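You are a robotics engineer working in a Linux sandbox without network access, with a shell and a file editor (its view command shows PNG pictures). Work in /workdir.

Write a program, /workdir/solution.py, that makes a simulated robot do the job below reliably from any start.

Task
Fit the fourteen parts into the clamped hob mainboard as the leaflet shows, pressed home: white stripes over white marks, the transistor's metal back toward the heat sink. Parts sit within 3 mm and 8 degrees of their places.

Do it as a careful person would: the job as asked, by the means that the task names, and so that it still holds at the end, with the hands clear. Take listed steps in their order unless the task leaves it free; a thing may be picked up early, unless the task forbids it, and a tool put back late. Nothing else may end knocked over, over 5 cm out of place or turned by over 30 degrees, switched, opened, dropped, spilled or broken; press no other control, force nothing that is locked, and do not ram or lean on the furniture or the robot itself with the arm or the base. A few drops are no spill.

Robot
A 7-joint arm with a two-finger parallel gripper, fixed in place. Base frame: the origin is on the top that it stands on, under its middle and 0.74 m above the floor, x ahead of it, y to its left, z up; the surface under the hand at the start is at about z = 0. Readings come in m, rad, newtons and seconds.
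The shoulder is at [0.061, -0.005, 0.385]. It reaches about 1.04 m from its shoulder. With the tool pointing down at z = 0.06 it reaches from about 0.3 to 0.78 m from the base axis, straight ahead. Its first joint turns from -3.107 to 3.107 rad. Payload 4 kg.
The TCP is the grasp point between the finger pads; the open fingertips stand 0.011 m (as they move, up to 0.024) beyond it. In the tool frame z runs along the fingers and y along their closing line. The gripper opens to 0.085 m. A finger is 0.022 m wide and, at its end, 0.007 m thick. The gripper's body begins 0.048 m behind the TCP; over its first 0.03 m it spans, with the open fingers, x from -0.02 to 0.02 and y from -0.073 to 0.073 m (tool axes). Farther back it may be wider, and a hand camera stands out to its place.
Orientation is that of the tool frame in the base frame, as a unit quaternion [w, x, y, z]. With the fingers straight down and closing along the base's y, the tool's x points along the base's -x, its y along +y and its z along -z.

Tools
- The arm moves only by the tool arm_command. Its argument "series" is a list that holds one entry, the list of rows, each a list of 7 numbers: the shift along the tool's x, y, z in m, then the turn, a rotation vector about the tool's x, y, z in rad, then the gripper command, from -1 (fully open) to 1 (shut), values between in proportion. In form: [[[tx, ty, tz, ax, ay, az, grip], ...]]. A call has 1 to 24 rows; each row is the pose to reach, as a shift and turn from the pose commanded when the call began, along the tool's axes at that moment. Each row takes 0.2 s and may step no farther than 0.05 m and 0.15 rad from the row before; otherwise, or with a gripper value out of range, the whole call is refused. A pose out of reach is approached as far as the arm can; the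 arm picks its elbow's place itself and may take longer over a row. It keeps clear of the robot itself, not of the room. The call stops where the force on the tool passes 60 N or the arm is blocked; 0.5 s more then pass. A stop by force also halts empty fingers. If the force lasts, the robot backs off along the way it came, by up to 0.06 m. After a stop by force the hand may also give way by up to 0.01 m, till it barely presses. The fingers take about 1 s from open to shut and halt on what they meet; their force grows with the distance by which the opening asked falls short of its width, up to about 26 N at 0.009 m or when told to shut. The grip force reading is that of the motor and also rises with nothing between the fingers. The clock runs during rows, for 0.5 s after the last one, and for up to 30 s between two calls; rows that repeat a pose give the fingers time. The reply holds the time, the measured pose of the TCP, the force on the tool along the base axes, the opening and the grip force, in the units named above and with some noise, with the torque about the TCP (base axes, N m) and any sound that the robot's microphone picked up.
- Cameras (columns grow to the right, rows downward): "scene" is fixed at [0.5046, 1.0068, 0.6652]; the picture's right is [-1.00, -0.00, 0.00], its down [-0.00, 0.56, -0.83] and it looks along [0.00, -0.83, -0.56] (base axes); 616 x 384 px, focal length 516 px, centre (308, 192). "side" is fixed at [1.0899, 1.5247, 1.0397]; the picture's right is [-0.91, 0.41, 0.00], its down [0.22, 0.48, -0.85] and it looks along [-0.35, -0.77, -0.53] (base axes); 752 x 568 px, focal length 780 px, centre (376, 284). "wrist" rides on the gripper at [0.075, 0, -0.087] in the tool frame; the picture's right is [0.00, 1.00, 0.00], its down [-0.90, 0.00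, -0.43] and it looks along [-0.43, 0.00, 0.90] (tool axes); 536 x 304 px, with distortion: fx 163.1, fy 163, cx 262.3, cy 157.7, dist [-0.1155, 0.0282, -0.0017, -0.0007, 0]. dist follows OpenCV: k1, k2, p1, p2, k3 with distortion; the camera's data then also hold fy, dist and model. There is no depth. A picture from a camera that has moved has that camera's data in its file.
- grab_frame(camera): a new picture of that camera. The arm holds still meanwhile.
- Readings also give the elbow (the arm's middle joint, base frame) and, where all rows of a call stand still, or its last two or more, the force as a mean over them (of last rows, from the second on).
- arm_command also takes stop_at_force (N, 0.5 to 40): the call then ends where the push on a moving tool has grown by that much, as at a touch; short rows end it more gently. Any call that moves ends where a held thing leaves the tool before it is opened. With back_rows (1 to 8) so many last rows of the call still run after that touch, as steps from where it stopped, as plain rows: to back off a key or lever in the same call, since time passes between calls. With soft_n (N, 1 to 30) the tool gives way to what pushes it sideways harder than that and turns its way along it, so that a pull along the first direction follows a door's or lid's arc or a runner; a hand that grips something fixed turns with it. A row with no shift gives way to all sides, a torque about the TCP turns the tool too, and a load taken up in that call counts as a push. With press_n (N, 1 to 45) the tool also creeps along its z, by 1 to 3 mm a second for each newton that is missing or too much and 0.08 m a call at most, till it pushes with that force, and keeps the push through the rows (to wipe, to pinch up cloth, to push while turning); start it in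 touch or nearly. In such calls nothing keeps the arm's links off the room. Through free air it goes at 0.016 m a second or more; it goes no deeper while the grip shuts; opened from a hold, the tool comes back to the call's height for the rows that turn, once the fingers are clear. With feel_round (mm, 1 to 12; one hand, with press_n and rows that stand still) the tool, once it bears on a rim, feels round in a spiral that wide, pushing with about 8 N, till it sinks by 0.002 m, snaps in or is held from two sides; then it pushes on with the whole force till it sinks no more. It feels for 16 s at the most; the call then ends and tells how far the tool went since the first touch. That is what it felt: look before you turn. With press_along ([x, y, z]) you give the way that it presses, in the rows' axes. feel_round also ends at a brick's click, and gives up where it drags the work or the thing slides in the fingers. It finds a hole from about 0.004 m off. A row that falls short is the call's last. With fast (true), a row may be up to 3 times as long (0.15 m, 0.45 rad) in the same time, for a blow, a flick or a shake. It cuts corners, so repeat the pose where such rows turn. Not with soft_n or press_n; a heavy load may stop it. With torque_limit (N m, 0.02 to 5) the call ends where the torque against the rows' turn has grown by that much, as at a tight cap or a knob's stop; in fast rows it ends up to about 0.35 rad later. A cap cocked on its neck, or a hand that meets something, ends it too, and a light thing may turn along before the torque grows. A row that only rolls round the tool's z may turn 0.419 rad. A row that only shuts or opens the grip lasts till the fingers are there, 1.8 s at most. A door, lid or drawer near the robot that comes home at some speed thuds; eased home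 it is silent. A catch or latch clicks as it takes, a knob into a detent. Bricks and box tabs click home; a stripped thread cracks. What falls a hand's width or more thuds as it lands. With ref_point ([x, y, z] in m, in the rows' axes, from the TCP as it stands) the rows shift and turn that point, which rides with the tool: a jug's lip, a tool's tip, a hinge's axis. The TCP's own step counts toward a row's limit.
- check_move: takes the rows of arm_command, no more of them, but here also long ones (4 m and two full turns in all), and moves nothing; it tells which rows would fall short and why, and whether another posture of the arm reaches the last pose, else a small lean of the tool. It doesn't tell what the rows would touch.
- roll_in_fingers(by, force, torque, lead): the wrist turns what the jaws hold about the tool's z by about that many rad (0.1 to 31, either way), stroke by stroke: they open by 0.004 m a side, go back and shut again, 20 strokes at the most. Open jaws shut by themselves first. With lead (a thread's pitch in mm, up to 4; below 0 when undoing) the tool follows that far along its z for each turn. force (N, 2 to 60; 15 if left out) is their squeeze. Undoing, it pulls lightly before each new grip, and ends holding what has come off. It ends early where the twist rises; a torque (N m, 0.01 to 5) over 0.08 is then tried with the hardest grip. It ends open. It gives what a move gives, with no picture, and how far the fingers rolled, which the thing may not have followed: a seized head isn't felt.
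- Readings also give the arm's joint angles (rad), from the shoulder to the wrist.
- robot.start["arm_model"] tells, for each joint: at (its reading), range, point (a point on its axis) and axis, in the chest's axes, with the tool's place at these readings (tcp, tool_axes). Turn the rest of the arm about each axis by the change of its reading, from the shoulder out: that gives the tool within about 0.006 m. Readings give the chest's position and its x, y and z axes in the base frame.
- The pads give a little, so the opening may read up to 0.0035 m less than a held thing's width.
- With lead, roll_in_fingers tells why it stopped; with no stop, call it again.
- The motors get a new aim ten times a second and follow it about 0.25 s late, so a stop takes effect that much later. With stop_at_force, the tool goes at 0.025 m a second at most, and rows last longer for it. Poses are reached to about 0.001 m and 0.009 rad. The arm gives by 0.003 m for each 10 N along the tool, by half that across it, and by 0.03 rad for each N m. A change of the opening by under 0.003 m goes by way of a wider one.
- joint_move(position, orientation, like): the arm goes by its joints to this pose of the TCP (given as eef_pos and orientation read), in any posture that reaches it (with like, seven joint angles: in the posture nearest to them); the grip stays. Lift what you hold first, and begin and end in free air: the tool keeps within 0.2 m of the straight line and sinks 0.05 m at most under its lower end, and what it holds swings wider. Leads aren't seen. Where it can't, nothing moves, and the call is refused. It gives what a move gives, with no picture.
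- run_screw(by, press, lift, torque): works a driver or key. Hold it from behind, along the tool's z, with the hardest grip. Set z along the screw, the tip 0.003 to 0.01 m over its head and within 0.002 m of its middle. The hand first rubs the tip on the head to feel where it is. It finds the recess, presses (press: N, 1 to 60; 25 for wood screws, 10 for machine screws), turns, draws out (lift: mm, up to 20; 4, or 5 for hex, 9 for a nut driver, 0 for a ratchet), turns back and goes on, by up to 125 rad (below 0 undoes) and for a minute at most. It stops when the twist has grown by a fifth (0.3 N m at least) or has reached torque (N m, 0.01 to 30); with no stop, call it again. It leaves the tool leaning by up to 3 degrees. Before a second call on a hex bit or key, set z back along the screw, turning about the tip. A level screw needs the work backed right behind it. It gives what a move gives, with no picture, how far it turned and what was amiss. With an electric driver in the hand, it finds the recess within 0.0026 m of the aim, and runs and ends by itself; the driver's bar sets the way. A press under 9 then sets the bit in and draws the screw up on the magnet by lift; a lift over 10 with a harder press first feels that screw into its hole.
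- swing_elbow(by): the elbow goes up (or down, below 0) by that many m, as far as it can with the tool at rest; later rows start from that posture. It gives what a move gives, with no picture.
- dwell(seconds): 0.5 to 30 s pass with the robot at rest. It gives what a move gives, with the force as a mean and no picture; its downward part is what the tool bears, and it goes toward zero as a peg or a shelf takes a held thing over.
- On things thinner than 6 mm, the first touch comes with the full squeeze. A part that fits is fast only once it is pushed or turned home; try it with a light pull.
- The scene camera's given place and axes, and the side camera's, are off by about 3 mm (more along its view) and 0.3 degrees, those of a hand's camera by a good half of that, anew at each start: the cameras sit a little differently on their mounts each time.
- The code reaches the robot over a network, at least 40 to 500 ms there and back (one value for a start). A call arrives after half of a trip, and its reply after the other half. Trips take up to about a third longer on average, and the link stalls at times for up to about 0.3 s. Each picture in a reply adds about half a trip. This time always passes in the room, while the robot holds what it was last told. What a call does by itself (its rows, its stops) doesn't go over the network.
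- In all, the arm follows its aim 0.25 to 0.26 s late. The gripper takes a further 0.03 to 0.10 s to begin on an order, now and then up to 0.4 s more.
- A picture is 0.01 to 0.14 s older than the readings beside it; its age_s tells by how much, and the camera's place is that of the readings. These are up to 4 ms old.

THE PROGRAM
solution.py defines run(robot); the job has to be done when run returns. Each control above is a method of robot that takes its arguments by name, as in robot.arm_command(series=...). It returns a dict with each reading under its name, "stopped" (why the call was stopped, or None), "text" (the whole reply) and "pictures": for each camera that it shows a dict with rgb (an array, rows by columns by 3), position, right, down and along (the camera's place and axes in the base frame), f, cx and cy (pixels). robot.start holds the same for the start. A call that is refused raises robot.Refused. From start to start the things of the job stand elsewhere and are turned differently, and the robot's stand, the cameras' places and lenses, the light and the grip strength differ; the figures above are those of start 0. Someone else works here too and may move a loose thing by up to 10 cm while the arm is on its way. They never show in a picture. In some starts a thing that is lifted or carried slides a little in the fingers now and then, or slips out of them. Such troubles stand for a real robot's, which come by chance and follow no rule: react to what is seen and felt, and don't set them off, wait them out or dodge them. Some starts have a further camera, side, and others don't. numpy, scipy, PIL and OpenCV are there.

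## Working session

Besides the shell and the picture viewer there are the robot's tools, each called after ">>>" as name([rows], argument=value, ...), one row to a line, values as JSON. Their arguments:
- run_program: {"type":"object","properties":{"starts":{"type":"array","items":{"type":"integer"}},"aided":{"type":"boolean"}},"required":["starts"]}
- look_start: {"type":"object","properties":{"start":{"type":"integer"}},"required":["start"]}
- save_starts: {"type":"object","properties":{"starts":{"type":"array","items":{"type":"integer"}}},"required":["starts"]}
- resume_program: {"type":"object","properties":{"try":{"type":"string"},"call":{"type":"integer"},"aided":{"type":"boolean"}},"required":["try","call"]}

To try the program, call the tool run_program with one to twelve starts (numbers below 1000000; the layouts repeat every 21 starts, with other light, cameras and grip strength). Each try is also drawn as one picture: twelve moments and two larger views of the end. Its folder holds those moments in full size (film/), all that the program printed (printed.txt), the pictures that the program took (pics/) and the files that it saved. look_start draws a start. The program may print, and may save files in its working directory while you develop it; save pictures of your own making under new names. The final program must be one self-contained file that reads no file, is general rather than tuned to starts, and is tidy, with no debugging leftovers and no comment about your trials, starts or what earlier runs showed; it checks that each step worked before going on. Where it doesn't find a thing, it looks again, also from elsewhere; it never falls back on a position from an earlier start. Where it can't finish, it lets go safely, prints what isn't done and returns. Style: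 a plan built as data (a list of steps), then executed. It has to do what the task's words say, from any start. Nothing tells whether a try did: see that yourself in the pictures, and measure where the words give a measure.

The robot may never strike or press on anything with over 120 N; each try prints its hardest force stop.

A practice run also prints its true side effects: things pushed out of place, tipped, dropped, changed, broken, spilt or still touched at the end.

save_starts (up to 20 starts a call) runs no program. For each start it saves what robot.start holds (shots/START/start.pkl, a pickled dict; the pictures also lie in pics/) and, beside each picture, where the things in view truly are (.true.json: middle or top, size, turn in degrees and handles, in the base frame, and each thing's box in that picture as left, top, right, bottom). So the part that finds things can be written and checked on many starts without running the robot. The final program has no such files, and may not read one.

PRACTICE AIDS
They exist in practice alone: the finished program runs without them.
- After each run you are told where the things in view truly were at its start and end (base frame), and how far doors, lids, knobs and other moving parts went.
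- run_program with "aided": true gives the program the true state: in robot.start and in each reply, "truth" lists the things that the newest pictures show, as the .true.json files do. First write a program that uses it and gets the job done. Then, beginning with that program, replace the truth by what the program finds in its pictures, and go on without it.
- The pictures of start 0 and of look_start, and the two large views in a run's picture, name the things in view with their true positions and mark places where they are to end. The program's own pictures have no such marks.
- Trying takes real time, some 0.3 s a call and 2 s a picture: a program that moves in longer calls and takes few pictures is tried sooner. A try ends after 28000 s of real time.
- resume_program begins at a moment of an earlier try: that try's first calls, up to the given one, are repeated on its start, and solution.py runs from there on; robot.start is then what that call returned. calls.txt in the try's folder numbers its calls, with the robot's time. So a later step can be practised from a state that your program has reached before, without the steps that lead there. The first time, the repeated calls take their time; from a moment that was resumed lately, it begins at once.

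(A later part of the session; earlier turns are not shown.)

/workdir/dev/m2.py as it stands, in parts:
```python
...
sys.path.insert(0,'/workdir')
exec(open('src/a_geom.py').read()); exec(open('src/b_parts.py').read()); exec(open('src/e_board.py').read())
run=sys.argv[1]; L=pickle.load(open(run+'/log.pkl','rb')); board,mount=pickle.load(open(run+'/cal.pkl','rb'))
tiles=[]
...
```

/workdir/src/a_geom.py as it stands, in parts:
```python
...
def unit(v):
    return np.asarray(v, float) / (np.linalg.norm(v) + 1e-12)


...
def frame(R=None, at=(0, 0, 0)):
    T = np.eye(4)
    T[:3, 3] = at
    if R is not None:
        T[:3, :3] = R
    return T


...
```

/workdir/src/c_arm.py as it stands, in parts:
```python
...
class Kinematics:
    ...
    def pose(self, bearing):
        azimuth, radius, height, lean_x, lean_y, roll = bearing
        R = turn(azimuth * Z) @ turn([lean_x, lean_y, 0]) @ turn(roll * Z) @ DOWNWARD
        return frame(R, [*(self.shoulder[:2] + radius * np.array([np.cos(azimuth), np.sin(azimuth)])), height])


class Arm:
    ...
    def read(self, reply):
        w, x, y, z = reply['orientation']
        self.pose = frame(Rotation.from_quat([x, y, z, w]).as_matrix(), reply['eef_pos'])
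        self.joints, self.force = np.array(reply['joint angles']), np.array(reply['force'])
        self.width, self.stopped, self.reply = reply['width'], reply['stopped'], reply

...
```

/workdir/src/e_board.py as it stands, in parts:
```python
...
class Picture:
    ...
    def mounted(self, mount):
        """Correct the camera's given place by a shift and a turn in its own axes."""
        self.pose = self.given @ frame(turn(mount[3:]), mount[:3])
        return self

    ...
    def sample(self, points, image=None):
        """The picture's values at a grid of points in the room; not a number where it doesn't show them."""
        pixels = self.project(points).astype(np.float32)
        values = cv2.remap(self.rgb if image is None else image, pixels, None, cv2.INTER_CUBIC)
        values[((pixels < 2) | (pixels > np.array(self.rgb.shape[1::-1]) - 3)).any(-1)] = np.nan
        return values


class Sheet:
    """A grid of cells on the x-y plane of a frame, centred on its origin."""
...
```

View /workdir/v/a.png

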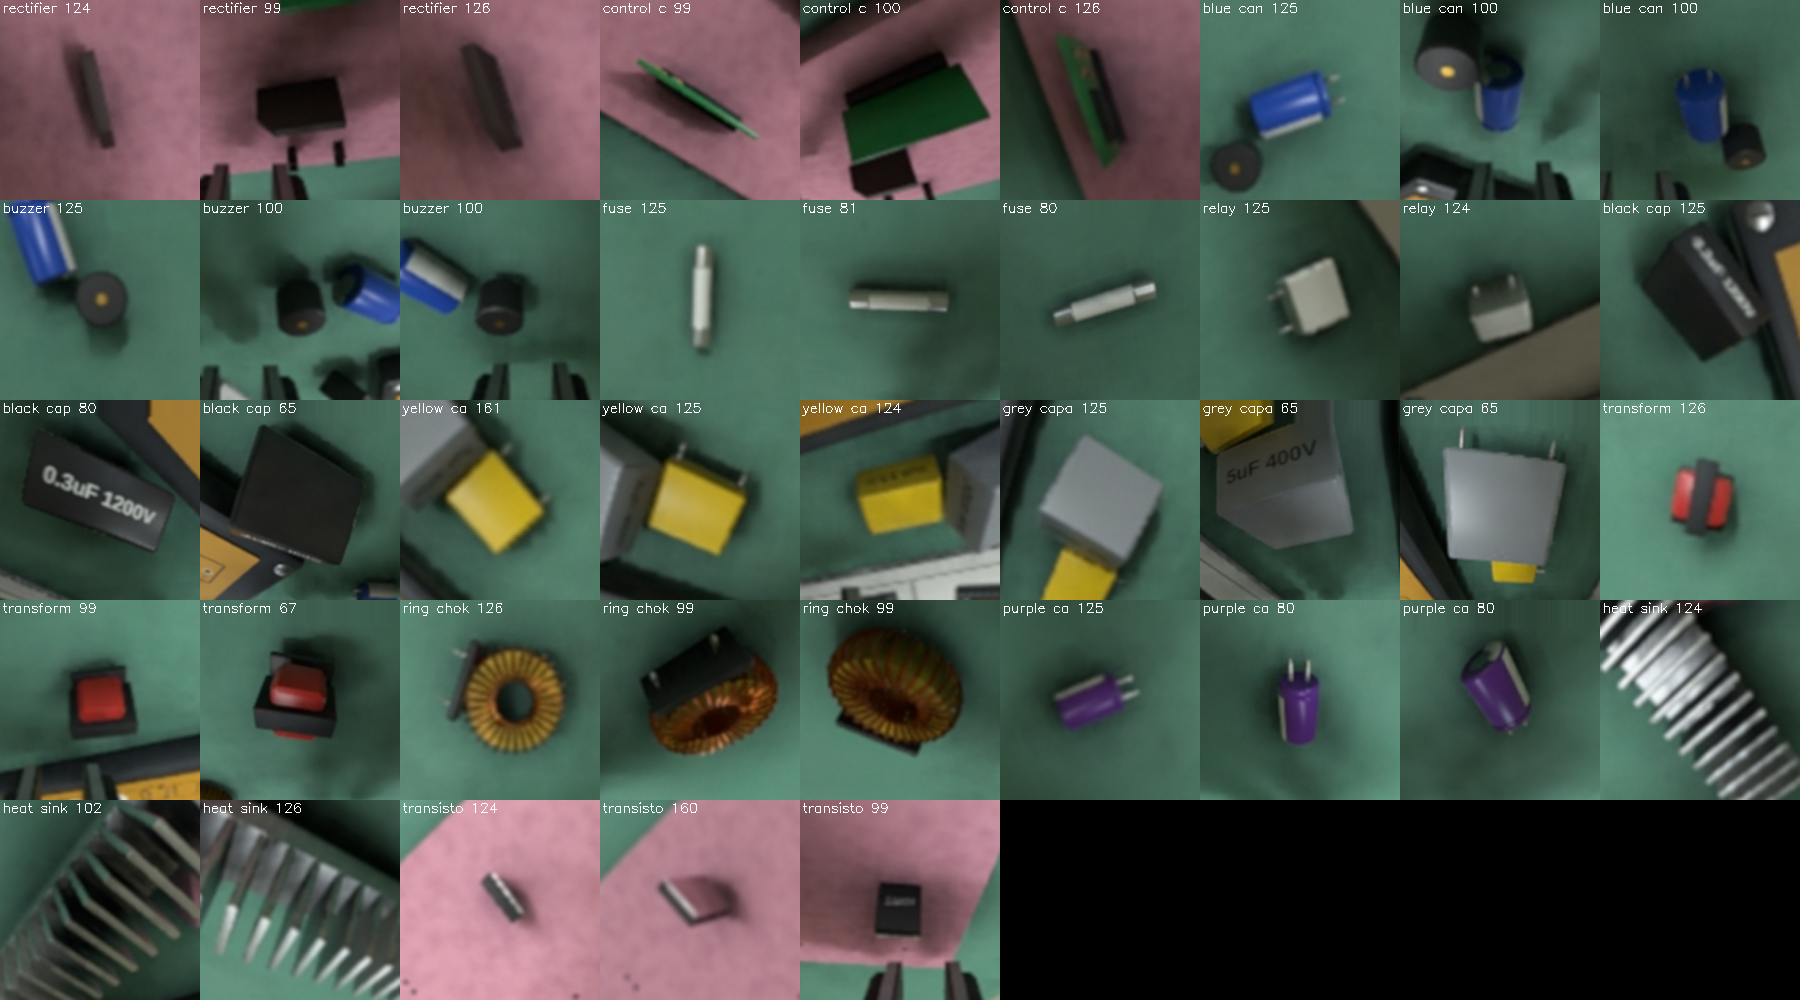

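>>> run_program(starts=[26,6,29,9,13,35,15,16,38,19,20,21], aided=true)

```text
start 26: the program ran to its end; ended at 391 s after 150 calls; force stops 0; side effects: none; picture: runs/009_start26/film.png
truly, at the start (base frame, m): heat sink middle [0.649, 0.369, 0.019], turned 127.0 degrees; power transistor middle [0.618, 0.297, 0.022], turned -135.0 degrees; rectifier module middle [0.217, -0.104, 0.021], turned -135.0 degrees; ring choke middle [0.583, 0.134, 0.008], turned -55.0 degrees; black film capacitor middle [0.283, -0.222, 0.009], turned 117.0 degrees; control card middle [0.238, -0.153, 0.025], turned -135.0 degrees; grey film capacitor middle [0.311, 0.332, 0.01], turned -42.0 degrees; small transformer middle [0.811, 0.19, 0.014], turned 99.0 degrees; ceramic fuse middle [0.361, 0.192, 0.003], turned 17.0 degrees; yellow film capacitor middle [0.742, 0.17, 0.007], turned 143.0 degrees; white relay middle [0.314, -0.046, 0.008], turned 58.0 degrees; blue can capacitor middle [0.108, -0.245, 0.007], turned 136.0 degrees; purple can capacitor middle [0.722, 0.231, 0.006], turned -118.0 degrees; buzzer middle [0.369, -0.238, 0.01], turned -153.0 degrees; leaflet middle [0.602, -0.057, 0.133], turned -133.0 degrees; pink parts block middle [0.574, 0.253, 0.007], turned -135.0 degrees
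truly, at the end (base frame, m): heat sink middle [0.649, 0.369, 0.019], turned 127.0 degrees; power transistor middle [0.618, 0.297, 0.022], turned -135.0 degrees; rectifier module middle [0.217, -0.104, 0.021], turned -135.0 degrees; ring choke middle [0.583, 0.134, 0.008], turned -55.0 degrees; black film capacitor middle [0.283, -0.222, 0.009], turned 117.0 degrees; control card middle [0.238, -0.153, 0.025], turned -135.0 degrees; grey film capacitor middle [0.311, 0.332, 0.01], turned -42.0 degrees; small transformer middle [0.811, 0.19, 0.014], turned 99.0 degrees; ceramic fuse middle [0.361, 0.192, 0.003], turned 17.0 degrees; yellow film capacitor middle [0.742, 0.17, 0.007], turned 143.0 degrees; white relay middle [0.314, -0.046, 0.008], turned 58.0 degrees; blue can capacitor middle [0.108, -0.245, 0.007], turned 136.0 degrees; purple can capacitor middle [0.722, 0.231, 0.006], turned -118.0 degrees; buzzer middle [0.369, -0.238, 0.01], turned -153.0 degrees; pink parts block middle [0.574, 0.253, 0.007], turned -135.0 degrees; leaflet middle [0.602, -0.057, 0.133], turned -133.0 degrees
CAL [0.3968 0.069  0.0208] [-0.4974  1.2404 -2.9671 -1.4185 -0.3975  4.3486] 0.7890625

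start 6: the program ran to its end; ended at 404 s after 163 calls; force stops 0; side effects: none; picture: runs/009_start6/film.png
truly, at the start (base frame, m): heat sink middle [0.501, -0.447, 0.019], turned 15.0 degrees; power transistor middle [0.556, -0.332, 0.022], turned 179.0 degrees; rectifier module middle [-0.049, -0.239, 0.021], turned -164.0 degrees; ring choke middle [0.359, -0.245, 0.022], turned 23.0 degrees; black film capacitor middle [-0.037, -0.508, 0.009], turned 83.0 degrees; control card middle [-0.054, -0.293, 0.025], turned -164.0 degrees; grey film capacitor middle [0.325, -0.157, 0.01], turned -161.0 degrees; small transformer middle [0.489, -0.069, 0.014], turned 108.0 degrees; ceramic fuse middle [-0.061, -0.418, 0.003], turned -36.0 degrees; yellow film capacitor middle [0.418, -0.447, 0.007], turned 52.0 degrees; white relay middle [0.18, -0.456, 0.008], turned -97.0 degrees; blue can capacitor middle [-0.22, -0.313, 0.007], turned 151.0 degrees; purple can capacitor middle [0.433, -0.161, 0.006], turned 82.0 degrees; buzzer middle [0.024, -0.434, 0.01], turned -14.0 degrees; leaflet middle [0.23, -0.588, 0.133], turned 180.0 degrees; pink parts block middle [0.494, -0.331, 0.007], turned 179.0 degrees
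truly, at the end (base frame, m): heat sink middle [0.501, -0.447, 0.019], turned 15.0 degrees; power transistor middle [0.556, -0.332, 0.022], turned 179.0 degrees; rectifier module middle [-0.049, -0.239, 0.021], turned -164.0 degrees; ring choke middle [0.359, -0.245, 0.022], turned 23.0 degrees; black film capacitor middle [-0.037, -0.508, 0.009], turned 83.0 degrees; control card middle [-0.054, -0.293, 0.025], turned -164.0 degrees; grey film capacitor middle [0.325, -0.157, 0.01], turned -161.0 degrees; small transformer middle [0.489, -0.069, 0.014], turned 108.0 degrees; ceramic fuse middle [-0.061, -0.418, 0.003], turned -36.0 degrees; yellow film capacitor middle [0.418, -0.447, 0.007], turned 52.0 degrees; white relay middle [0.18, -0.456, 0.008], turned -97.0 degrees; blue can capacitor middle [-0.22, -0.313, 0.007], turned 151.0 degrees; purple can capacitor middle [0.433, -0.161, 0.006], turned 82.0 degrees; buzzer middle [0.024, -0.434, 0.01], turned -14.0 degrees; pink parts block middle [0.494, -0.331, 0.007], turned 179.0 degrees
CAL [ 0.2304 -0.3325  0.0215] [-1.5718  2.3502  2.1476 -1.202   0.9228 -1.6773] 0.7109375

start 29: the program ran to its end; ended at 464 s after 158 calls; force stops 0; side effects: none; picture: runs/009_start29/film.png
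truly, at the start (base frame, m): heat sink middle [0.6, 0.414, 0.019], turned -48.0 degrees; power transistor middle [0.722, 0.29, 0.022], turned -135.0 degrees; rectifier module middle [0.26, -0.06, 0.021], turned -133.0 degrees; ring choke middle [0.373, 0.295, 0.008], turned 91.0 degrees; black film capacitor middle [0.368, 0.191, 0.009], turned -81.0 degrees; control card middle [0.283, -0.109, 0.025], turned -133.0 degrees; grey film capacitor middle [0.873, 0.301, 0.01], turned 102.0 degrees; small transformer middle [0.819, 0.274, 0.01], turned 122.0 degrees; yellow film capacitor middle [0.358, 0.132, 0.007], turned 78.0 degrees; white relay middle [0.367, -0.18, 0.008], turned -18.0 degrees; blue can capacitor middle [0.557, 0.025, 0.007], turned 81.0 degrees; purple can capacitor middle [0.494, 0.36, 0.006], turned -138.0 degrees; buzzer middle [0.298, -0.22, 0.01], turned 3.0 degrees
truly, at the end (base frame, m): heat sink middle [0.6, 0.414, 0.019], turned -48.0 degrees; power transistor middle [0.722, 0.29, 0.022], turned -135.0 degrees; rectifier module middle [0.26, -0.06, 0.021], turned -133.0 degrees; ring choke middle [0.373, 0.295, 0.008], turned 91.0 degrees; black film capacitor middle [0.368, 0.191, 0.009], turned -81.0 degrees; control card middle [0.283, -0.109, 0.025], turned -133.0 degrees; grey film capacitor middle [0.873, 0.301, 0.01], turned 102.0 degrees; small transformer middle [0.819, 0.274, 0.01], turned 122.0 degrees; ceramic fuse middle [0.305, -0.283, 0.003], turned -84.0 degrees; yellow film capacitor middle [0.358, 0.132, 0.007], turned 78.0 degrees; white relay middle [0.367, -0.18, 0.008], turned -18.0 degrees; blue can capacitor middle [0.557, 0.025, 0.007], turned 81.0 degrees; purple can capacitor middle [0.494, 0.36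, 0.006], turned -138.0 degrees; buzzer middle [0.298, -0.22, 0.01], turned 3.0 degrees; pink parts block middle [0.256, -0.064, 0.012], turned -133.0 degrees; ring gear middle [0.136, -0.355, 0.008], turned -45.0 degrees
CAL [0.4682 0.0698 0.0205] [ 1.1371  0.5175 -1.289  -1.2495  2.8826  3.9653] 0.734375

start 9: the program ran to its end; ended at 416 s after 151 calls; force stops 0; side effects: none; picture: runs/009_start9/film.png
truly, at the start (base frame, m): heat sink middle [0.813, 0.149, 0.019], turned 121.0 degrees; power transistor middle [0.653, 0.372, 0.022], turned -132.0 degrees; rectifier module middle [0.275, -0.025, 0.021], turned -136.0 degrees; ring choke middle [0.509, 0.059, 0.017], turned -135.0 degrees; black film capacitor middle [0.408, -0.041, 0.009], turned 106.0 degrees; control card middle [0.295, -0.075, 0.025], turned -136.0 degrees; grey film capacitor middle [0.641, 0.177, 0.01], turned 135.0 degrees; small transformer middle [0.739, 0.393, 0.014], turned -153.0 degrees; ceramic fuse middle [0.562, 0.105, 0.003], turned -120.0 degrees; yellow film capacitor middle [0.685, 0.206, 0.007], turned 23.0 degrees; white relay middle [0.327, -0.116, 0.008], turned -38.0 degrees; blue can capacitor middle [0.393, -0.086, 0.007], turned -68.0 degrees; purple can capacitor middle [0.484, 0.37, 0.006], turned 105.0 degrees; buzzer middle [0.368, 0.04, 0.01], turned -157.0 degrees; pink parts block middle [0.611, 0.326, 0.007], turned -132.0 degrees
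truly, at the end (base frame, m): heat sink middle [0.813, 0.149, 0.019], turned 121.0 degrees; power transistor middle [0.653, 0.372, 0.022], turned -132.0 degrees; rectifier module middle [0.275, -0.025, 0.021], turned -136.0 degrees; ring choke middle [0.509, 0.059, 0.017], turned -135.0 degrees; black film capacitor middle [0.408, -0.041, 0.009], turned 106.0 degrees; control card middle [0.295, -0.075, 0.025], turned -136.0 degrees; grey film capacitor middle [0.641, 0.177, 0.01], turned 135.0 degrees; small transformer middle [0.739, 0.393, 0.014], turned -153.0 degrees; ceramic fuse middle [0.562, 0.105, 0.003], turned -120.0 degrees; yellow film capacitor middle [0.685, 0.206, 0.007], turned 23.0 degrees; white relay middle [0.327, -0.116, 0.008], turned -38.0 degrees; blue can capacitor middle [0.393, -0.086, 0.007], turned -68.0 degrees; purple can capacitor middle [0.484, 0.37, 0.006], turned 105.0 degrees; buzzer middle [0.368, 0.04, 0.01], turned -157.0 degrees; pink parts block middle [0.611, 0.326, 0.007], turned -132.0 degrees
CAL [0.4676 0.1392 0.0315] [ -1.7034   5.398  -13.1881  -5.6937  54.0607 -52.7273] 0.3515625

start 13: the program ran to its end; ended at 382 s after 140 calls; force stops 0; side effects: none; picture: runs/009_start13/film.png
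truly, at the start (base frame, m): heat sink middle [0.386, 0.126, 0.019], turned 75.0 degrees; power transistor middle [0.689, 0.226, 0.022], turned -135.0 degrees; rectifier module middle [0.25, -0.108, 0.021], turned -163.0 degrees; ring choke middle [0.748, 0.251, 0.008], turned -90.0 degrees; black film capacitor middle [0.541, -0.083, 0.009], turned -153.0 degrees; control card middle [0.246, -0.161, 0.025], turned -163.0 degrees; grey film capacitor middle [0.498, 0.273, 0.01], turned -28.0 degrees; small transformer middle [0.619, -0.041, 0.014], turned 122.0 degrees; ceramic fuse middle [0.416, -0.061, 0.023], turned -119.0 degrees; yellow film capacitor middle [0.691, 0.031, 0.007], turned -138.0 degrees; white relay middle [0.359, -0.232, 0.008], turned 101.0 degrees; blue can capacitor middle [0.414, -0.196, 0.007], turned 67.0 degrees; purple can capacitor middle [0.713, 0.072, 0.006], turned -152.0 degrees; buzzer middle [0.138, -0.187, 0.008], turned 110.0 degrees; leaflet middle [0.641, -0.205, 0.133], turned -135.0 degrees; pink parts block middle [0.645, 0.183, 0.007], turned -135.0 degrees
truly, at the end (base frame, m): heat sink middle [0.386, 0.126, 0.019], turned 75.0 degrees; power transistor middle [0.689, 0.226, 0.022], turned -135.0 degrees; rectifier module middle [0.25, -0.108, 0.021], turned -163.0 degrees; ring choke middle [0.748, 0.251, 0.008], turned -90.0 degrees; black film capacitor middle [0.541, -0.083, 0.009], turned -153.0 degrees; control card middle [0.246, -0.161, 0.025], turned -163.0 degrees; grey film capacitor middle [0.498, 0.273, 0.01], turned -28.0 degrees; small transformer middle [0.619, -0.041, 0.014], turned 122.0 degrees; ceramic fuse middle [0.416, -0.061, 0.023], turned -119.0 degrees; yellow film capacitor middle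 [0.691, 0.031, 0.007], turned -138.0 degrees; white relay middle [0.359, -0.232, 0.008], turned 101.0 degrees; blue can capacitor middle [0.478, -0.139, 0.007], turned 66.0 degrees; purple can capacitor middle [0.713, 0.072, 0.006], turned -152.0 degrees; buzzer middle [0.138, -0.187, 0.008], turned 110.0 degrees; sun gear shaft middle [0.051, -0.348, 0.04], turned -135.0 degrees; pink parts block middle [0.245, -0.109, 0.012], turned -163.0 degrees
CAL [ 0.4681 -0.0007  0.0212] [ 0.3399  0.7448 -1.6743  0.1238  0.0213  0.786 ] 0.6640625

start 35: the program ran to its end; ended at 443 s after 179 calls; force stops 0; side effects: none; picture: runs/009_start35/film.png
truly, at the start (base frame, m): heat sink middle [0.449, -0.476, 0.019], turned 58.0 degrees; power transistor middle [0.476, -0.288, 0.022], turned 176.0 degrees; rectifier module middle [-0.093, -0.213, 0.021], turned 179.0 degrees; ring choke middle [0.361, -0.122, 0.008], turned -15.0 degrees; black film capacitor middle [-0.199, -0.435, 0.009], turned -171.0 degrees; control card middle [-0.114, -0.263, 0.025], turned 179.0 degrees; grey film capacitor middle [0.604, -0.225, 0.01], turned 5.0 degrees; small transformer middle [0.173, -0.372, 0.014], turned -133.0 degrees; ceramic fuse middle [-0.137, -0.231, 0.017], turned -40.0 degrees; yellow film capacitor middle [0.277, -0.161, 0.007], turned -147.0 degrees; white relay middle [0.118, -0.389, 0.008], turned 177.0 degrees; blue can capacitor middle [0.02, -0.367, 0.007], turned 22.0 degrees; purple can capacitor middle [0.467, -0.131, 0.006], turned 179.0 degrees; buzzer middle [0.004, -0.338, 0.01], turned -35.0 degrees; leaflet middle [0.171, -0.549, 0.133], turned 179.0 degrees; pink parts block middle [0.414, -0.283, 0.007], turned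 176.0 degrees
truly, at the end (base frame, m): heat sink middle [0.449, -0.476, 0.019], turned 58.0 degrees; power transistor middle [0.476, -0.288, 0.022], turned 176.0 degrees; rectifier module middle [-0.093, -0.213, 0.021], turned 179.0 degrees; ring choke middle [0.361, -0.122, 0.008], turned -15.0 degrees; black film capacitor middle [-0.199, -0.435, 0.009], turned -171.0 degrees; control card middle [-0.114, -0.263, 0.025], turned 179.0 degrees; grey film capacitor middle [0.604, -0.225, 0.01], turned 5.0 degrees; small transformer middle [0.173, -0.372, 0.014], turned -133.0 degrees; ceramic fuse middle [-0.137, -0.231, 0.017], turned -40.0 degrees; yellow film capacitor middle [0.277, -0.161, 0.007], turned -147.0 degrees; white relay middle [0.118, -0.389, 0.008], turned 177.0 degrees; blue can capacitor middle [0.02, -0.367, 0.007], turned 22.0 degrees; purple can capacitor middle [0.467, -0.131, 0.006], turned 179.0 degrees; buzzer middle [0.004, -0.338, 0.01], turned -35.0 degrees; pink parts block middle [-0.098, -0.213, 0.012], turned 179.0 degrees; ring gear middle [-0.355, -0.347, 0.008], turned -90.0 degrees
CAL [ 0.1804 -0.2823  0.0207] [-1.3641  0.9406 -2.3425 -5.978   1.1512 -2.2696] 0.703125

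start 15: the program ran to its end; ended at 444 s after 176 calls; force stops 0; side effects: none; picture: runs/009_start15/film.png
truly, at the start (base frame, m): heat sink middle [0.345, -0.196, 0.019], turned 38.0 degrees; power transistor middle [0.447, -0.327, 0.022], turned -180.0 degrees; rectifier module middle [-0.12, -0.279, 0.021], turned 176.0 degrees; ring choke middle [0.464, -0.078, 0.008], turned 128.0 degrees; black film capacitor middle [0.014, -0.43, 0.009], turned 177.0 degrees; control card middle [-0.143, -0.327, 0.025], turned 176.0 degrees; grey film capacitor middle [0.234, -0.234, 0.01], turned -4.0 degrees; small transformer middle [0.362, -0.446, 0.014], turned -108.0 degrees; ceramic fuse middle [-0.105, -0.429, 0.003], turned -80.0 degrees; yellow film capacitor middle [0.47, -0.417, 0.014], turned 119.0 degrees; white relay middle [-0.036, -0.389, 0.008], turned 81.0 degrees; blue can capacitor middle [0.167, -0.214, 0.007], turned -57.0 degrees; purple can capacitor middle [0.552, -0.372, 0.006], turned 15.0 degrees; buzzer middle [-0.109, -0.523, 0.01], turned 116.0 degrees; pink parts block middle [0.385, -0.327, 0.007], turned -180.0 degrees
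truly, at the end (base frame, m): heat sink middle [0.345, -0.196, 0.019], turned 38.0 degrees; power transistor middle [0.447, -0.327, 0.022], turned -180.0 degrees; rectifier module middle [-0.12, -0.279, 0.021], turned 176.0 degrees; ring choke middle [0.464, -0.078, 0.008], turned 128.0 degrees; black film capacitor middle [0.014, -0.43, 0.009], turned 177.0 degrees; control card middle [-0.143, -0.327, 0.025], turned 176.0 degrees; grey film capacitor middle [0.234, -0.234, 0.01], turned -4.0 degrees; small transformer middle [0.362, -0.446, 0.014], turned -108.0 degrees; ceramic fuse middle [-0.105, -0.429, 0.003], turned -80.0 degrees; yellow film capacitor middle [0.47, -0.417, 0.014], turned 119.0 degrees; white relay middle [-0.036, -0.389, 0.008], turned 81.0 degrees; blue can capacitor middle [0.167, -0.214, 0.007], turned -57.0 degrees; purple can capacitor middle [0.552, -0.372, 0.006], turned 15.0 degrees; buzzer middle [-0.109, -0.523, 0.01], turned 116.0 degrees; pink parts block middle [0.385, -0.327, 0.007], turned -180.0 degrees; leaflet middle [0.157, -0.585, 0.133], turned 177.0 degrees
CAL [ 0.1301 -0.3328  0.0209] [ 1.5282  1.8958 -0.5172 -0.7595  0.8672  1.0352] 0.65625

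start 16: the program ran to its end; ended at 419 s after 169 calls; force stops 0; side effects: none; picture: runs/009_start16/film.png
truly, at the start (base frame, m): heat sink middle [0.468, 0.488, 0.019], turned 87.0 degrees; power transistor middle [0.644, 0.389, 0.022], turned -131.0 degrees; rectifier module middle [0.241, -0.013, 0.021], turned -134.0 degrees; ring choke middle [0.488, 0.289, 0.008], turned 56.0 degrees; black film capacitor middle [0.133, -0.215, 0.009], turned -108.0 degrees; control card middle [0.263, -0.062, 0.025], turned -134.0 degrees; grey film capacitor middle [0.755, 0.19, 0.01], turned 159.0 degrees; small transformer middle [0.522, 0.416, 0.014], turned -4.0 degrees; ceramic fuse middle [0.314, -0.034, 0.017], turned -106.0 degrees; yellow film capacitor middle [0.312, 0.361, 0.007], turned 153.0 degrees; white relay middle [0.206, -0.14, 0.008], turned 132.0 degrees; blue can capacitor middle [0.333, -0.084, 0.007], turned -88.0 degrees; purple can capacitor middle [0.361, 0.232, 0.006], turned -166.0 degrees; buzzer middle [0.47, 0.066, 0.01], turned -18.0 degrees; leaflet middle [0.598, -0.009, 0.133], turned -134.0 degrees; pink parts block middle [0.603, 0.343, 0.007], turned -131.0 degrees
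truly, at the end (base frame, m): heat sink middle [0.468, 0.488, 0.019], turned 87.0 degrees; power transistor middle [0.644, 0.389, 0.022], turned -131.0 degrees; rectifier module middle [0.241, -0.013, 0.021], turned -134.0 degrees; ring choke middle [0.488, 0.289, 0.008], turned 56.0 degrees; black film capacitor middle [0.133, -0.215, 0.009], turned -108.0 degrees; control card middle [0.263, -0.062, 0.025], turned -134.0 degrees; grey film capacitor middle [0.755, 0.19, 0.01], turned 159.0 degrees; small transformer middle [0.522, 0.416, 0.014], turned -4.0 degrees; yellow film capacitor middle [0.312, 0.361, 0.007], turned 153.0 degrees; white relay middle [0.206, -0.14, 0.008], turned 132.0 degrees; blue can capacitor middle [0.333, -0.084, 0.007], turned -88.0 degrees; purple can capacitor middle [0.361, 0.232, 0.006], turned -166.0 degrees; buzzer middle [0.47, 0.066, 0.01], turned -18.0 degrees; ring gear middle [0.065, -0.284, 0.008], turned -45.0 degrees; sun gear shaft middle [-0.02, -0.206, 0.04], turned -135.0 degrees; planet gear middle [-0.059, -0.277, 0.012], turned -102.0 degrees
CAL [0.3972 0.1402 0.0215] [-0.5057  2.9324  0.212  -0.1792  1.6187  0.0505] 0.703125

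start 38: the program ran to its end; ended at 443 s after 177 calls; force stops 0; side effects: none; picture: runs/009_start38/film.png
truly, at the start (base frame, m): heat sink middle [0.385, -0.503, 0.019], turned -90.0 degrees; power transistor middle [0.397, -0.327, 0.022], turned 180.0 degrees; rectifier module middle [-0.188, -0.324, 0.021], turned 179.0 degrees; ring choke middle [0.182, -0.22, 0.008], turned 131.0 degrees; black film capacitor middle [-0.031, -0.46, 0.009], turned 57.0 degrees; control card middle [-0.209, -0.373, 0.025], turned 179.0 degrees; grey film capacitor middle [0.14, -0.459, 0.01], turned 141.0 degrees; small transformer middle [0.347, -0.138, 0.014], turned -112.0 degrees; ceramic fuse middle [0.093, -0.207, 0.003], turned 8.0 degrees; yellow film capacitor middle [0.093, -0.448, 0.007], turned -178.0 degrees; white relay middle [-0.072, -0.348, 0.008], turned -37.0 degrees; blue can capacitor middle [-0.218, -0.457, 0.007], turned 44.0 degrees; purple can capacitor middle [0.265, -0.44, 0.006], turned 157.0 degrees; buzzer middle [-0.326, -0.448, 0.01], turned 177.0 degrees; leaflet middle [0.08, -0.588, 0.133], turned 180.0 degrees; pink parts block middle [-0.193, -0.324, 0.012], turned 179.0 degrees
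truly, at the end (base frame, m): heat sink middle [0.385, -0.503, 0.019], turned -90.0 degrees; power transistor middle [0.397, -0.327, 0.022], turned 180.0 degrees; rectifier module middle [-0.188, -0.324, 0.021], turned 179.0 degrees; ring choke middle [0.182, -0.22, 0.008], turned 131.0 degrees; black film capacitor middle [-0.031, -0.46, 0.009], turned 57.0 degrees; control card middle [-0.209, -0.373, 0.025], turned 179.0 degrees; grey film capacitor middle [0.14, -0.459, 0.01], turned 141.0 degrees; small transformer middle [0.347, -0.138, 0.014], turned -112.0 degrees; ceramic fuse middle [0.093, -0.207, 0.003], turned 8.0 degrees; yellow film capacitor middle [0.093, -0.448, 0.007], turned -178.0 degrees; white relay middle [-0.072, -0.348, 0.008], turned -37.0 degrees; blue can capacitor middle [-0.3, -0.512, 0.007], turned 50.0 degrees; purple can capacitor middle [0.265, -0.44, 0.006], turned 157.0 degrees; buzzer middle [-0.326, -0.448, 0.01], turned 177.0 degrees; pink parts block middle [-0.193, -0.324, 0.012], turned 179.0 degrees; pink parts block middle [0.335, -0.327, 0.007], turned 180.0 degrees
CAL [ 0.0795 -0.3327  0.0208] [-0.7528  1.0588 -3.1224 -4.2706  1.6252 -2.3508] 0.828125

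start 19: the program ran to its end; ended at 353 s after 141 calls; force stops 0; side effects: none; picture: runs/009_start19/film.png
truly, at the start (base frame, m): heat sink middle [0.357, 0.759, 0.019], turned -177.0 degrees; power transistor middle [0.296, 0.688, 0.022], turned -86.0 degrees; rectifier module middle [0.23, 0.124, 0.021], turned -59.0 degrees; ring choke middle [0.165, 0.509, 0.008], turned -109.0 degrees; black film capacitor middle [0.401, 0.299, 0.009], turned 16.0 degrees; control card middle [0.284, 0.133, 0.025], turned -59.0 degrees; grey film capacitor middle [0.208, 0.647, 0.01], turned 174.0 degrees; small transformer middle [0.374, 0.502, 0.011], turned -163.0 degrees; ceramic fuse middle [0.298, 0.377, 0.023], turned -36.0 degrees; yellow film capacitor middle [0.406, 0.401, 0.007], turned -128.0 degrees; white relay middle [0.398, 0.155, 0.008], turned -95.0 degrees; blue can capacitor middle [0.428, 0.268, 0.007], turned -56.0 degrees; purple can capacitor middle [0.411, 0.579, 0.006], turned 130.0 degrees; buzzer middle [0.413, 0.047, 0.01], turned -151.0 degrees; leaflet middle [0.545, 0.382, 0.133], turned -90.0 degrees; pink parts block middle [0.301, 0.626, 0.007], turned -86.0 degrees
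truly, at the end (base frame, m): heat sink middle [0.357, 0.759, 0.019], turned -177.0 degrees; power transistor middle [0.296, 0.688, 0.022], turned -86.0 degrees; rectifier module middle [0.23, 0.124, 0.021], turned -59.0 degrees; ring choke middle [0.165, 0.509, 0.008], turned -109.0 degrees; black film capacitor middle [0.401, 0.299, 0.009], turned 16.0 degrees; control card middle [0.284, 0.133, 0.025], turned -59.0 degrees; grey film capacitor middle [0.208, 0.647, 0.01], turned 174.0 degrees; small transformer middle [0.374, 0.502, 0.011], turned -163.0 degrees; ceramic fuse middle [0.298, 0.377, 0.023], turned -36.0 degrees; yellow film capacitor middle [0.406, 0.401, 0.007], turned -128.0 degrees; white relay middle [0.398, 0.155, 0.008], turned -95.0 degrees; blue can capacitor middle [0.428, 0.268, 0.007], turned -56.0 degrees; purple can capacitor middle [0.411, 0.579, 0.006], turned 130.0 degrees; buzzer middle [0.413, 0.047, 0.01], turned -151.0 degrees; pink parts block middle [0.301, 0.626, 0.007], turned -86.0 degrees; pink parts block middle [0.233, 0.12, 0.012], turned -59.0 degrees
CAL [0.2824 0.3802 0.0208] [ 1.0351  0.8128 -1.6644  2.4509  4.1369 -1.535 ] 0.8046875

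start 20: the program ran to its end; ended at 390 s after 144 calls; force stops 0; side effects: none; picture: runs/009_start20/film.png
truly, at the start (base frame, m): heat sink middle [0.674, 0.17, 0.019], turned 0.0 degrees; power transistor middle [0.638, 0.337, 0.022], turned -139.0 degrees; rectifier module middle [0.269, -0.071, 0.021], turned -149.0 degrees; ring choke middle [0.361, 0.164, 0.008], turned 52.0 degrees; black film capacitor middle [0.493, -0.053, 0.009], turned -146.0 degrees; control card middle [0.278, -0.124, 0.025], turned -149.0 degrees; grey film capacitor middle [0.67, 0.411, 0.01], turned 65.0 degrees; small transformer middle [0.763, 0.266, 0.014], turned 71.0 degrees; ceramic fuse middle [0.186, -0.2, 0.003], turned 74.0 degrees; yellow film capacitor middle [0.715, 0.366, 0.007], turned -14.0 degrees; white relay middle [0.313, -0.223, 0.008], turned 19.0 degrees; blue can capacitor middle [0.401, -0.168, 0.007], turned -21.0 degrees; purple can capacitor middle [0.409, 0.195, 0.006], turned -19.0 degrees; buzzer middle [0.35, -0.203, 0.01], turned 125.0 degrees; leaflet middle [0.643, -0.112, 0.133], turned -137.0 degrees; pink parts block middle [0.265, -0.073, 0.012], turned -149.0 degrees
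truly, at the end (base frame, m): heat sink middle [0.674, 0.17, 0.019], turned 0.0 degrees; power transistor middle [0.638, 0.337, 0.022], turned -139.0 degrees; rectifier module middle [0.269, -0.071, 0.021], turned -149.0 degrees; ring choke middle [0.361, 0.164, 0.008], turned 52.0 degrees; black film capacitor middle [0.493, -0.053, 0.009], turned -146.0 degrees; control card middle [0.278, -0.124, 0.025], turned -149.0 degrees; grey film capacitor middle [0.67, 0.411, 0.01], turned 65.0 degrees; small transformer middle [0.763, 0.266, 0.014], turned 71.0 degrees; ceramic fuse middle [0.186, -0.2, 0.003], turned 74.0 degrees; yellow film capacitor middle [0.715, 0.366, 0.007], turned -14.0 degrees; white relay middle [0.313, -0.223, 0.008], turned 19.0 degrees; blue can capacitor middle [0.401, -0.168, 0.007], turned -21.0 degrees; purple can capacitor middle [0.409, 0.195, 0.006], turned -19.0 degrees; buzzer middle [0.35, -0.203, 0.01], turned 125.0 degrees; pink parts block middle [0.591, 0.296, 0.007], turned -139.0 degrees; leaflet middle [0.643, -0.112, 0.133], turned -137.0 degrees
CAL [0.468  0.069  0.0209] [ 0.2684 -0.6444  1.2881 -1.9438  2.9965 -1.0933] 0.6875

start 21: the program ran to its end; ended at 394 s after 144 calls; force stops 0; side effects: none; picture: runs/009_start21/film.png
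truly, at the start (base frame, m): heat sink middle [0.75, 0.443, 0.019], turned -2.0 degrees; power transistor middle [0.759, 0.297, 0.022], turned -135.0 degrees; rectifier module middle [0.315, -0.071, 0.021], turned -117.0 degrees; ring choke middle [0.38, 0.096, 0.008], turned 129.0 degrees; black film capacitor middle [0.691, 0.064, 0.009], turned -149.0 degrees; control card middle [0.35, -0.112, 0.025], turned -117.0 degrees; grey film capacitor middle [0.552, 0.288, 0.01], turned 153.0 degrees; small transformer middle [0.611, -0.029, 0.014], turned -173.0 degrees; ceramic fuse middle [0.352, -0.276, 0.003], turned 44.0 degrees; yellow film capacitor middle [0.75, 0.113, 0.007], turned 43.0 degrees; white relay middle [0.461, -0.117, 0.008], turned -28.0 degrees; blue can capacitor middle [0.654, -0.007, 0.007], turned 160.0 degrees; purple can capacitor middle [0.642, 0.364, 0.006], turned 105.0 degrees; buzzer middle [0.525, -0.108, 0.01], turned 159.0 degrees; pink parts block middle [0.716, 0.253, 0.007], turned -135.0 degrees
truly, at the end (base frame, m): heat sink middle [0.664, 0.405, 0.018], turned 5.0 degrees; power transistor middle [0.759, 0.297, 0.022], turned -135.0 degrees; rectifier module middle [0.315, -0.071, 0.021], turned -117.0 degrees; ring choke middle [0.38, 0.096, 0.008], turned 129.0 degrees; black film capacitor middle [0.691, 0.064, 0.009], turned -149.0 degrees; control card middle [0.35, -0.112, 0.025], turned -117.0 degrees; grey film capacitor middle [0.552, 0.288, 0.01], turned 153.0 degrees; small transformer middle [0.611, -0.029, 0.014], turned -173.0 degrees; ceramic fuse middle [0.352, -0.276, 0.003], turned 44.0 degrees; yellow film capacitor middle [0.75, 0.113, 0.007], turned 43.0 degrees; white relay middle [0.461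, -0.117, 0.008], turned -28.0 degrees; blue can capacitor middle [0.654, -0.007, 0.007], turned 160.0 degrees; purple can capacitor middle [0.642, 0.364, 0.006], turned 105.0 degrees; buzzer middle [0.525, -0.108, 0.01], turned 159.0 degrees; pink parts block middle [0.313, -0.076, 0.012], turned -117.0 degrees; ring gear middle [0.207, -0.355, 0.008], turned -45.0 degrees
CAL [0.5388 0.07   0.0215] [ 0.3535 -0.9192 -3.5709  3.4865  2.1825  1.4782] 0.7421875
```

```bash
cd /workdir; cat > dev/m3.py <<'E'
import sys,pickle,cv2,numpy as np
run=sys.argv[1]; L=pickle.load(open(run+'/log.pkl','rb')); idx=eval(sys.argv[2]); cols=int(sys.argv[3]); s=float(sys.argv[4]) if len(sys.argv)>4 else 1
tiles=[cv2.resize(L[i]['pic']['rgb'],None,fx=s,fy=s,interpolation=cv2.INTER_CUBIC) for i in idx]
while len(tiles)%cols: tiles.append(np.zeros_like(tiles[0]))
cv2.imwrite('v/a.png',np.vstack([np.hstack(tiles[i:i+cols]) for i in range(0,len(tiles),cols)])[...,::-1])
E
python dev/m3.py runs/009_start9 "range(1,13)" 3; grep -v "travel\|->" runs/009_start9/debug.txt | head -20
```

```text
[0.05, 0.061, 0.202, 0.245, 0.26, 0.273, 0.279, 0.353] [[-0.7071  0.7071  0.      0.4743]
 [-0.7071 -0.7071  0.      0.1313]
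 [ 0.      0.      1.      0.0205]
 [ 0.      0.      0.      1.    ]]
4.6 look b0 0.09 0.449 [0.1 0.2 0.3]
[0.055, 0.355] [[-0.7159  0.6982  0.      0.4765]
 [-0.6982 -0.7159  0.      0.1295]
 [ 0.      0.      1.      0.0205]
 [ 0.      0.      0.      1.    ]]
8.5 look cal 0.05 0.191 [-0.0235 -0.0481  0.0525]
11.6 look cal 0.05 0.111 [ 0.0612 -0.1485  0.3123]
14.1 look cal 0.03 0.111 [ 0.2002 -0.0231  0.4   ]
20.6 look cal 0.03 0.121 [-1.2168 -0.4665  0.6481]
CAL [0.4676 0.1392 0.0315] [ -1.7034   5.398  -13.1881  -5.6937  54.0607 -52.7273] 0.3515625
29.0 look survey 0.06 0.201 [-0.9102 -0.3256  0.1074]
32.5 look survey 0.06 0.2 [-0.6259 -0.4916  0.4425]
36.7 look survey 0.04 0.199 [-0.8538 -0.4433  0.0356]
40.2 look survey 0.06 0.201 [-0.5726 -0.1548  0.0649]
43.7 look survey 0.33 0.2 [-1.0951 -0.0972  0.3424]
47.2 look survey 0.12 0.2 [-0.865 -0.329  0.049]
```

View /workdir/v/a.png

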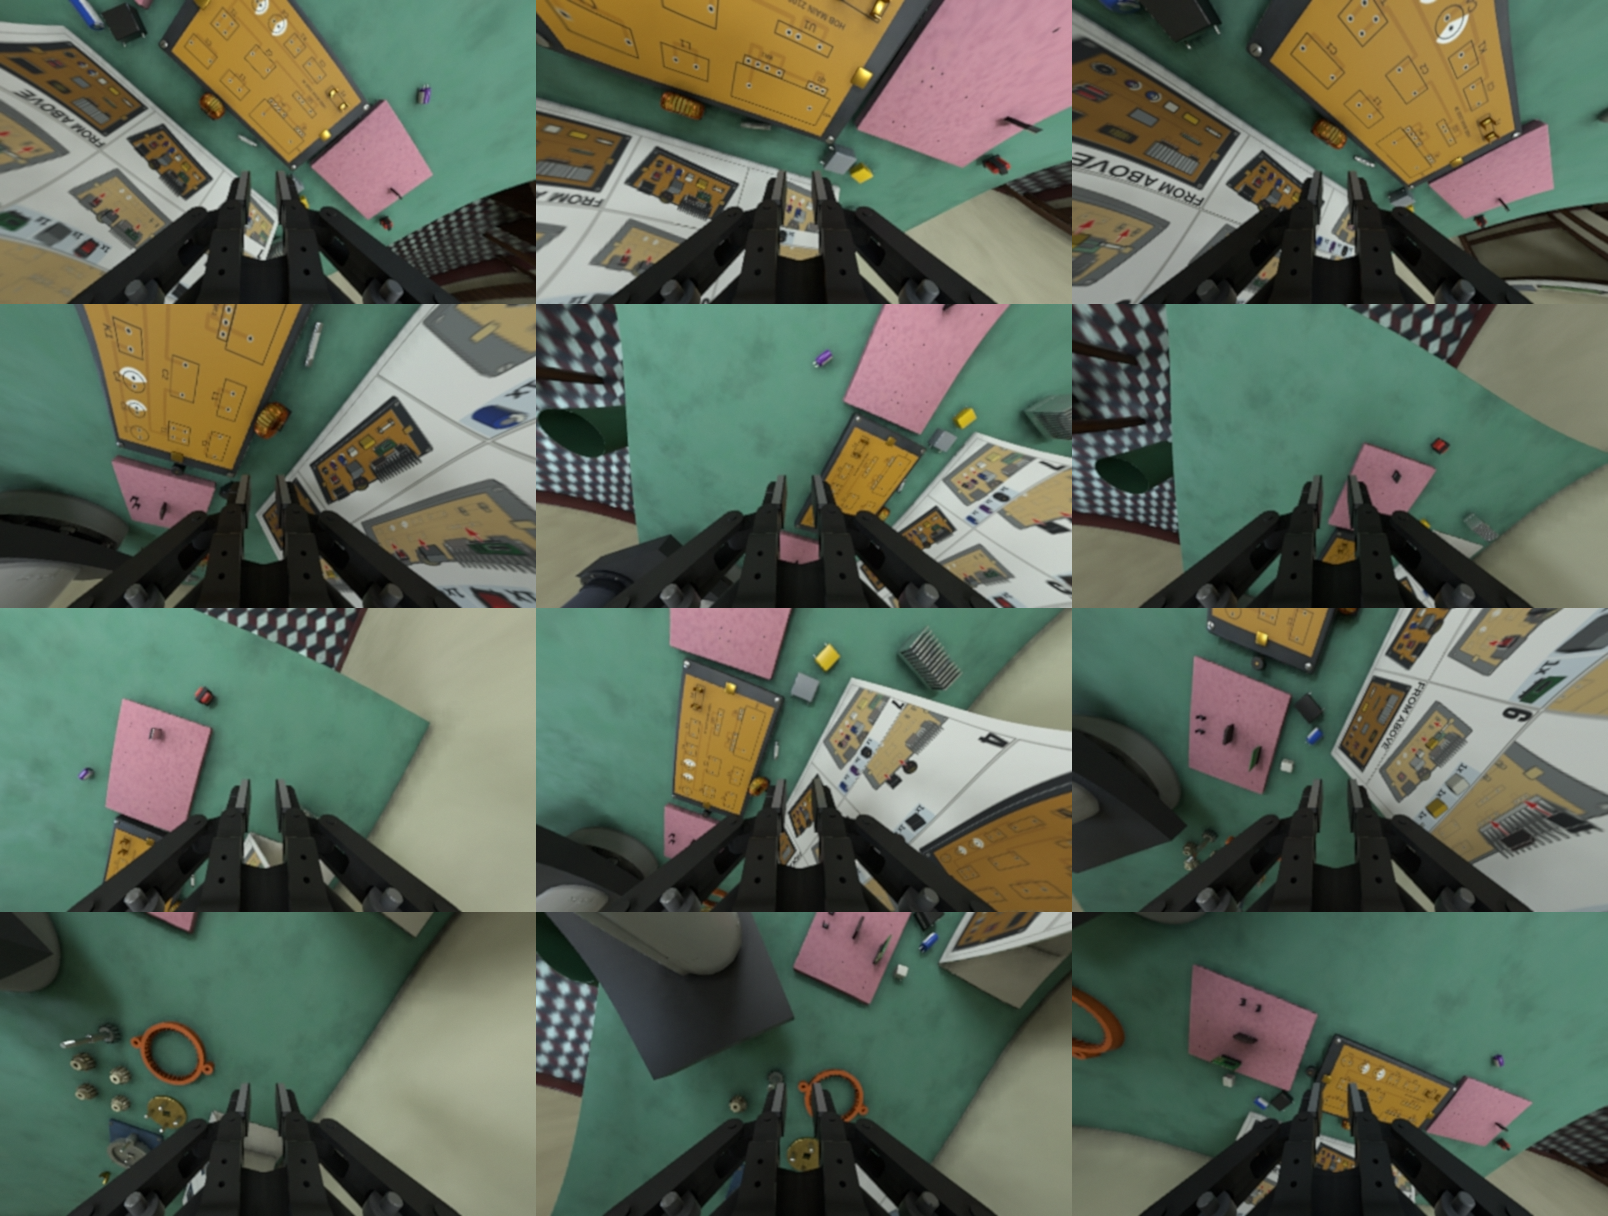

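```bash
cd /workdir; cat > dev/c1.py <<'E'
import sys,pickle,glob
exec(open('src/a_geom.py').read()); exec(open('src/b_parts.py').read()); exec(open('src/e_board.py').read())
np.set_printoptions(precision=2,suppress=True,linewidth=200)
for run in sorted(glob.glob('runs/00[89]_*')):
    L=pickle.load(open(run+'/log.pkl','rb')); G=[];P=[];O=[];F=[]
    for e in L:
        im=e['pic']['rgb'][:170].reshape(-1,3).astype(float); r,g,b=im.T
        m=(g>1.2*r)&(g>b)&(g<1.6*b)&(g>30)
        if m.sum()>5000: G.append(np.median(im[m],0))
        m=(r>1.15*g)&(b>g*0.9)&(r>1.05*b)&(r>70)
        if m.sum()>3000: P.append(np.median(im[m],0))
        m=(r>g)&(g>1.6*b)&(r>70)
        if m.sum()>3000: O.append(np.median(im[m],0))
        F.append(np.median(e['pic']['rgb'][275:295,245:280].reshape(-1,3),0))
    G,P,O=map(np.array,(G,P,O)); g=np.median(G,0)
    print(run[-7:],g,'sd',np.log(G[:,1]).std().round(2),np.log(G[:,0]/G[:,1]).std().round(3),np.log(G[:,2]/G[:,1]).std().round(3),'pink',np.median(P,0)/g*[72,120,98],'orange',np.median(O,0)/g*[72,120,98],np.median(F,0))
E
python dev/c1.py
cat > dev/m4.py <<'E'
import sys,pickle,glob
exec(open('src/a_geom.py').read()); exec(open('src/b_parts.py').read()); exec(open('src/e_board.py').read())
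tiles=[]
for tag,rad,n in eval(sys.argv[1]):
    c=[]
    for run in sorted(glob.glob('runs/00[89]_*')):
        if run.endswith('t9'): continue
        L=pickle.load(open(run+'/log.pkl','rb')); board,mount=pickle.load(open(run+'/cal.pkl','rb'))
        for e in L:
            if e['tag']!=tag: continue
            p=Picture(e['pic']).mounted(mount); v=e['target']-p.pose[:3,3]; d=np.linalg.norm(v); z=v/d; x=unit(np.cross(z,Z)); y=np.cross(z,x)
            s=Sheet(frame(np.stack([x,y,z],1),e['target']),(2*rad,2*rad),2*rad/250)
            im=np.nan_to_num(p.sample(s.points)); im=np.clip(255*(im/200).clip(0)**0.75,0,255).astype(np.uint8)
            sharp=cv2.Laplacian(e['pic']['rgb'][...,1],cv2.CV_32F).std()
            cv2.putText(im,'%s %d'%(run[9:],d*1000),(2,12),0,0.45,(255,255,255)); c.append((d/sharp**0.5,im))
    c.sort(key=lambda a:a[0]); tiles+=[a[1] for a in c[:n]]
while len(tiles)%7: tiles.append(np.zeros_like(tiles[0]))
cv2.imwrite('v/a.png',np.vstack([np.hstack(tiles[i:i+7]) for i in range(0,len(tiles),7)])[...,::-1])
E
python dev/m4.py "[('control card',0.03,7),('rectifier',0.025,4),('transistor',0.02,3),('transformer',0.022,7),('heat sink',0.055,7)]"
```

```text
_start1 [ 86.  131.5 114.5] sd 0.19 0.011 0.02 pink [148.6  114.07 120.68] orange [158.65 135.97  56.49] [19.  20.  16.5]
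start10 [ 73.5 112.5  95. ] sd 0.2 0.01 0.02 pink [157.71 121.6  129.98] orange [167.51 144.    63.96] [14.  14.5 12. ]
start11 [ 69. 107.  91.] sd 0.18 0.009 0.014 pink [163.3  124.49 132.46] orange [154.43 127.85  48.46] [11. 11.  9.]
_start2 [ 73.5 106.   83. ] sd 0.21 0.009 0.019 pink [160.65 123.96 133.42] orange [157.22 133.02  55.49] [14. 13.  9.]
_start3 [ 70. 115. 103.] sd 0.15 0.014 0.017 pink [165.09 128.35 135.11] orange [161.49 134.09  51.38] [12. 14. 13.]
_start7 [56. 83. 64.] sd 0.18 0.01 0.02 pink [167.79 124.34 136.28] orange [167.14 137.35  56.66] [8. 8. 5.]
start13 [ 75. 109.  92.] sd 0.2 0.01 0.018 pink [159.36 124.4  132.09] orange [156.48 133.21  56.99] [12. 13. 10.]
start15 [ 84. 128. 108.] sd 0.23 0.013 0.024 pink [162.   129.38 135.2 ] orange [161.14 135.94  51.72] [15. 16. 13.]
start16 [ 73.  112.5  92.5] sd 0.21 0.01 0.02 pink [157.81 121.6  131.37] orange [157.81 131.2   46.62] [13. 13. 10.]
start19 [ 71. 111.  97.] sd 0.2 0.01 0.021 pink [157.18 118.92 126.29] orange [169.86 142.7   61.63] [15. 15. 12.]
start20 [63. 98. 88.] sd 0.19 0.012 0.014 pink [157.71 118.78 128.07] orange [160.57 133.47  55.68] [11. 13. 11.]
start21 [ 69. 105.  87.] sd 0.16 0.01 0.017 pink [169.57 130.29 139.68] orange [171.13 142.86  59.7 ] [12. 12. 10.]
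start26 [ 66.  108.5 100.5] sd 0.23 0.015 0.021 pink [159.82 118.89 126.28] orange [171.27 139.35  56.07] [11.5 14.  12.5]
start29 [ 90. 132. 115.] sd 0.19 0.008 0.021 pink [139.8 110.  115.9] orange [144.8  124.55  45.17] [17. 18. 14.]
start35 [ 68. 105.  87.] sd 0.22 0.01 0.025 pink [150.35 114.29 121.66] orange [160.41 135.43  49.56] [ 9. 10.  7.]
start38 [ 83.  124.5 103. ] sd 0.17 0.01 0.019 pink [147.47 115.18 120.36] orange [154.41 130.12  49.48] [13. 14. 10.]
_start6 [ 87. 137. 121.] sd 0.18 0.015 0.014 pink [165.1  131.82 137.69] orange [150.21 127.01  54.26] [18. 20. 18.]
_start9 [ 67.  102.5  86.5] sd 0.21 0.012 0.016 pink [161.19 124.1  133.12] orange [163.88 139.9   59.48] [11. 12.  9.]
```

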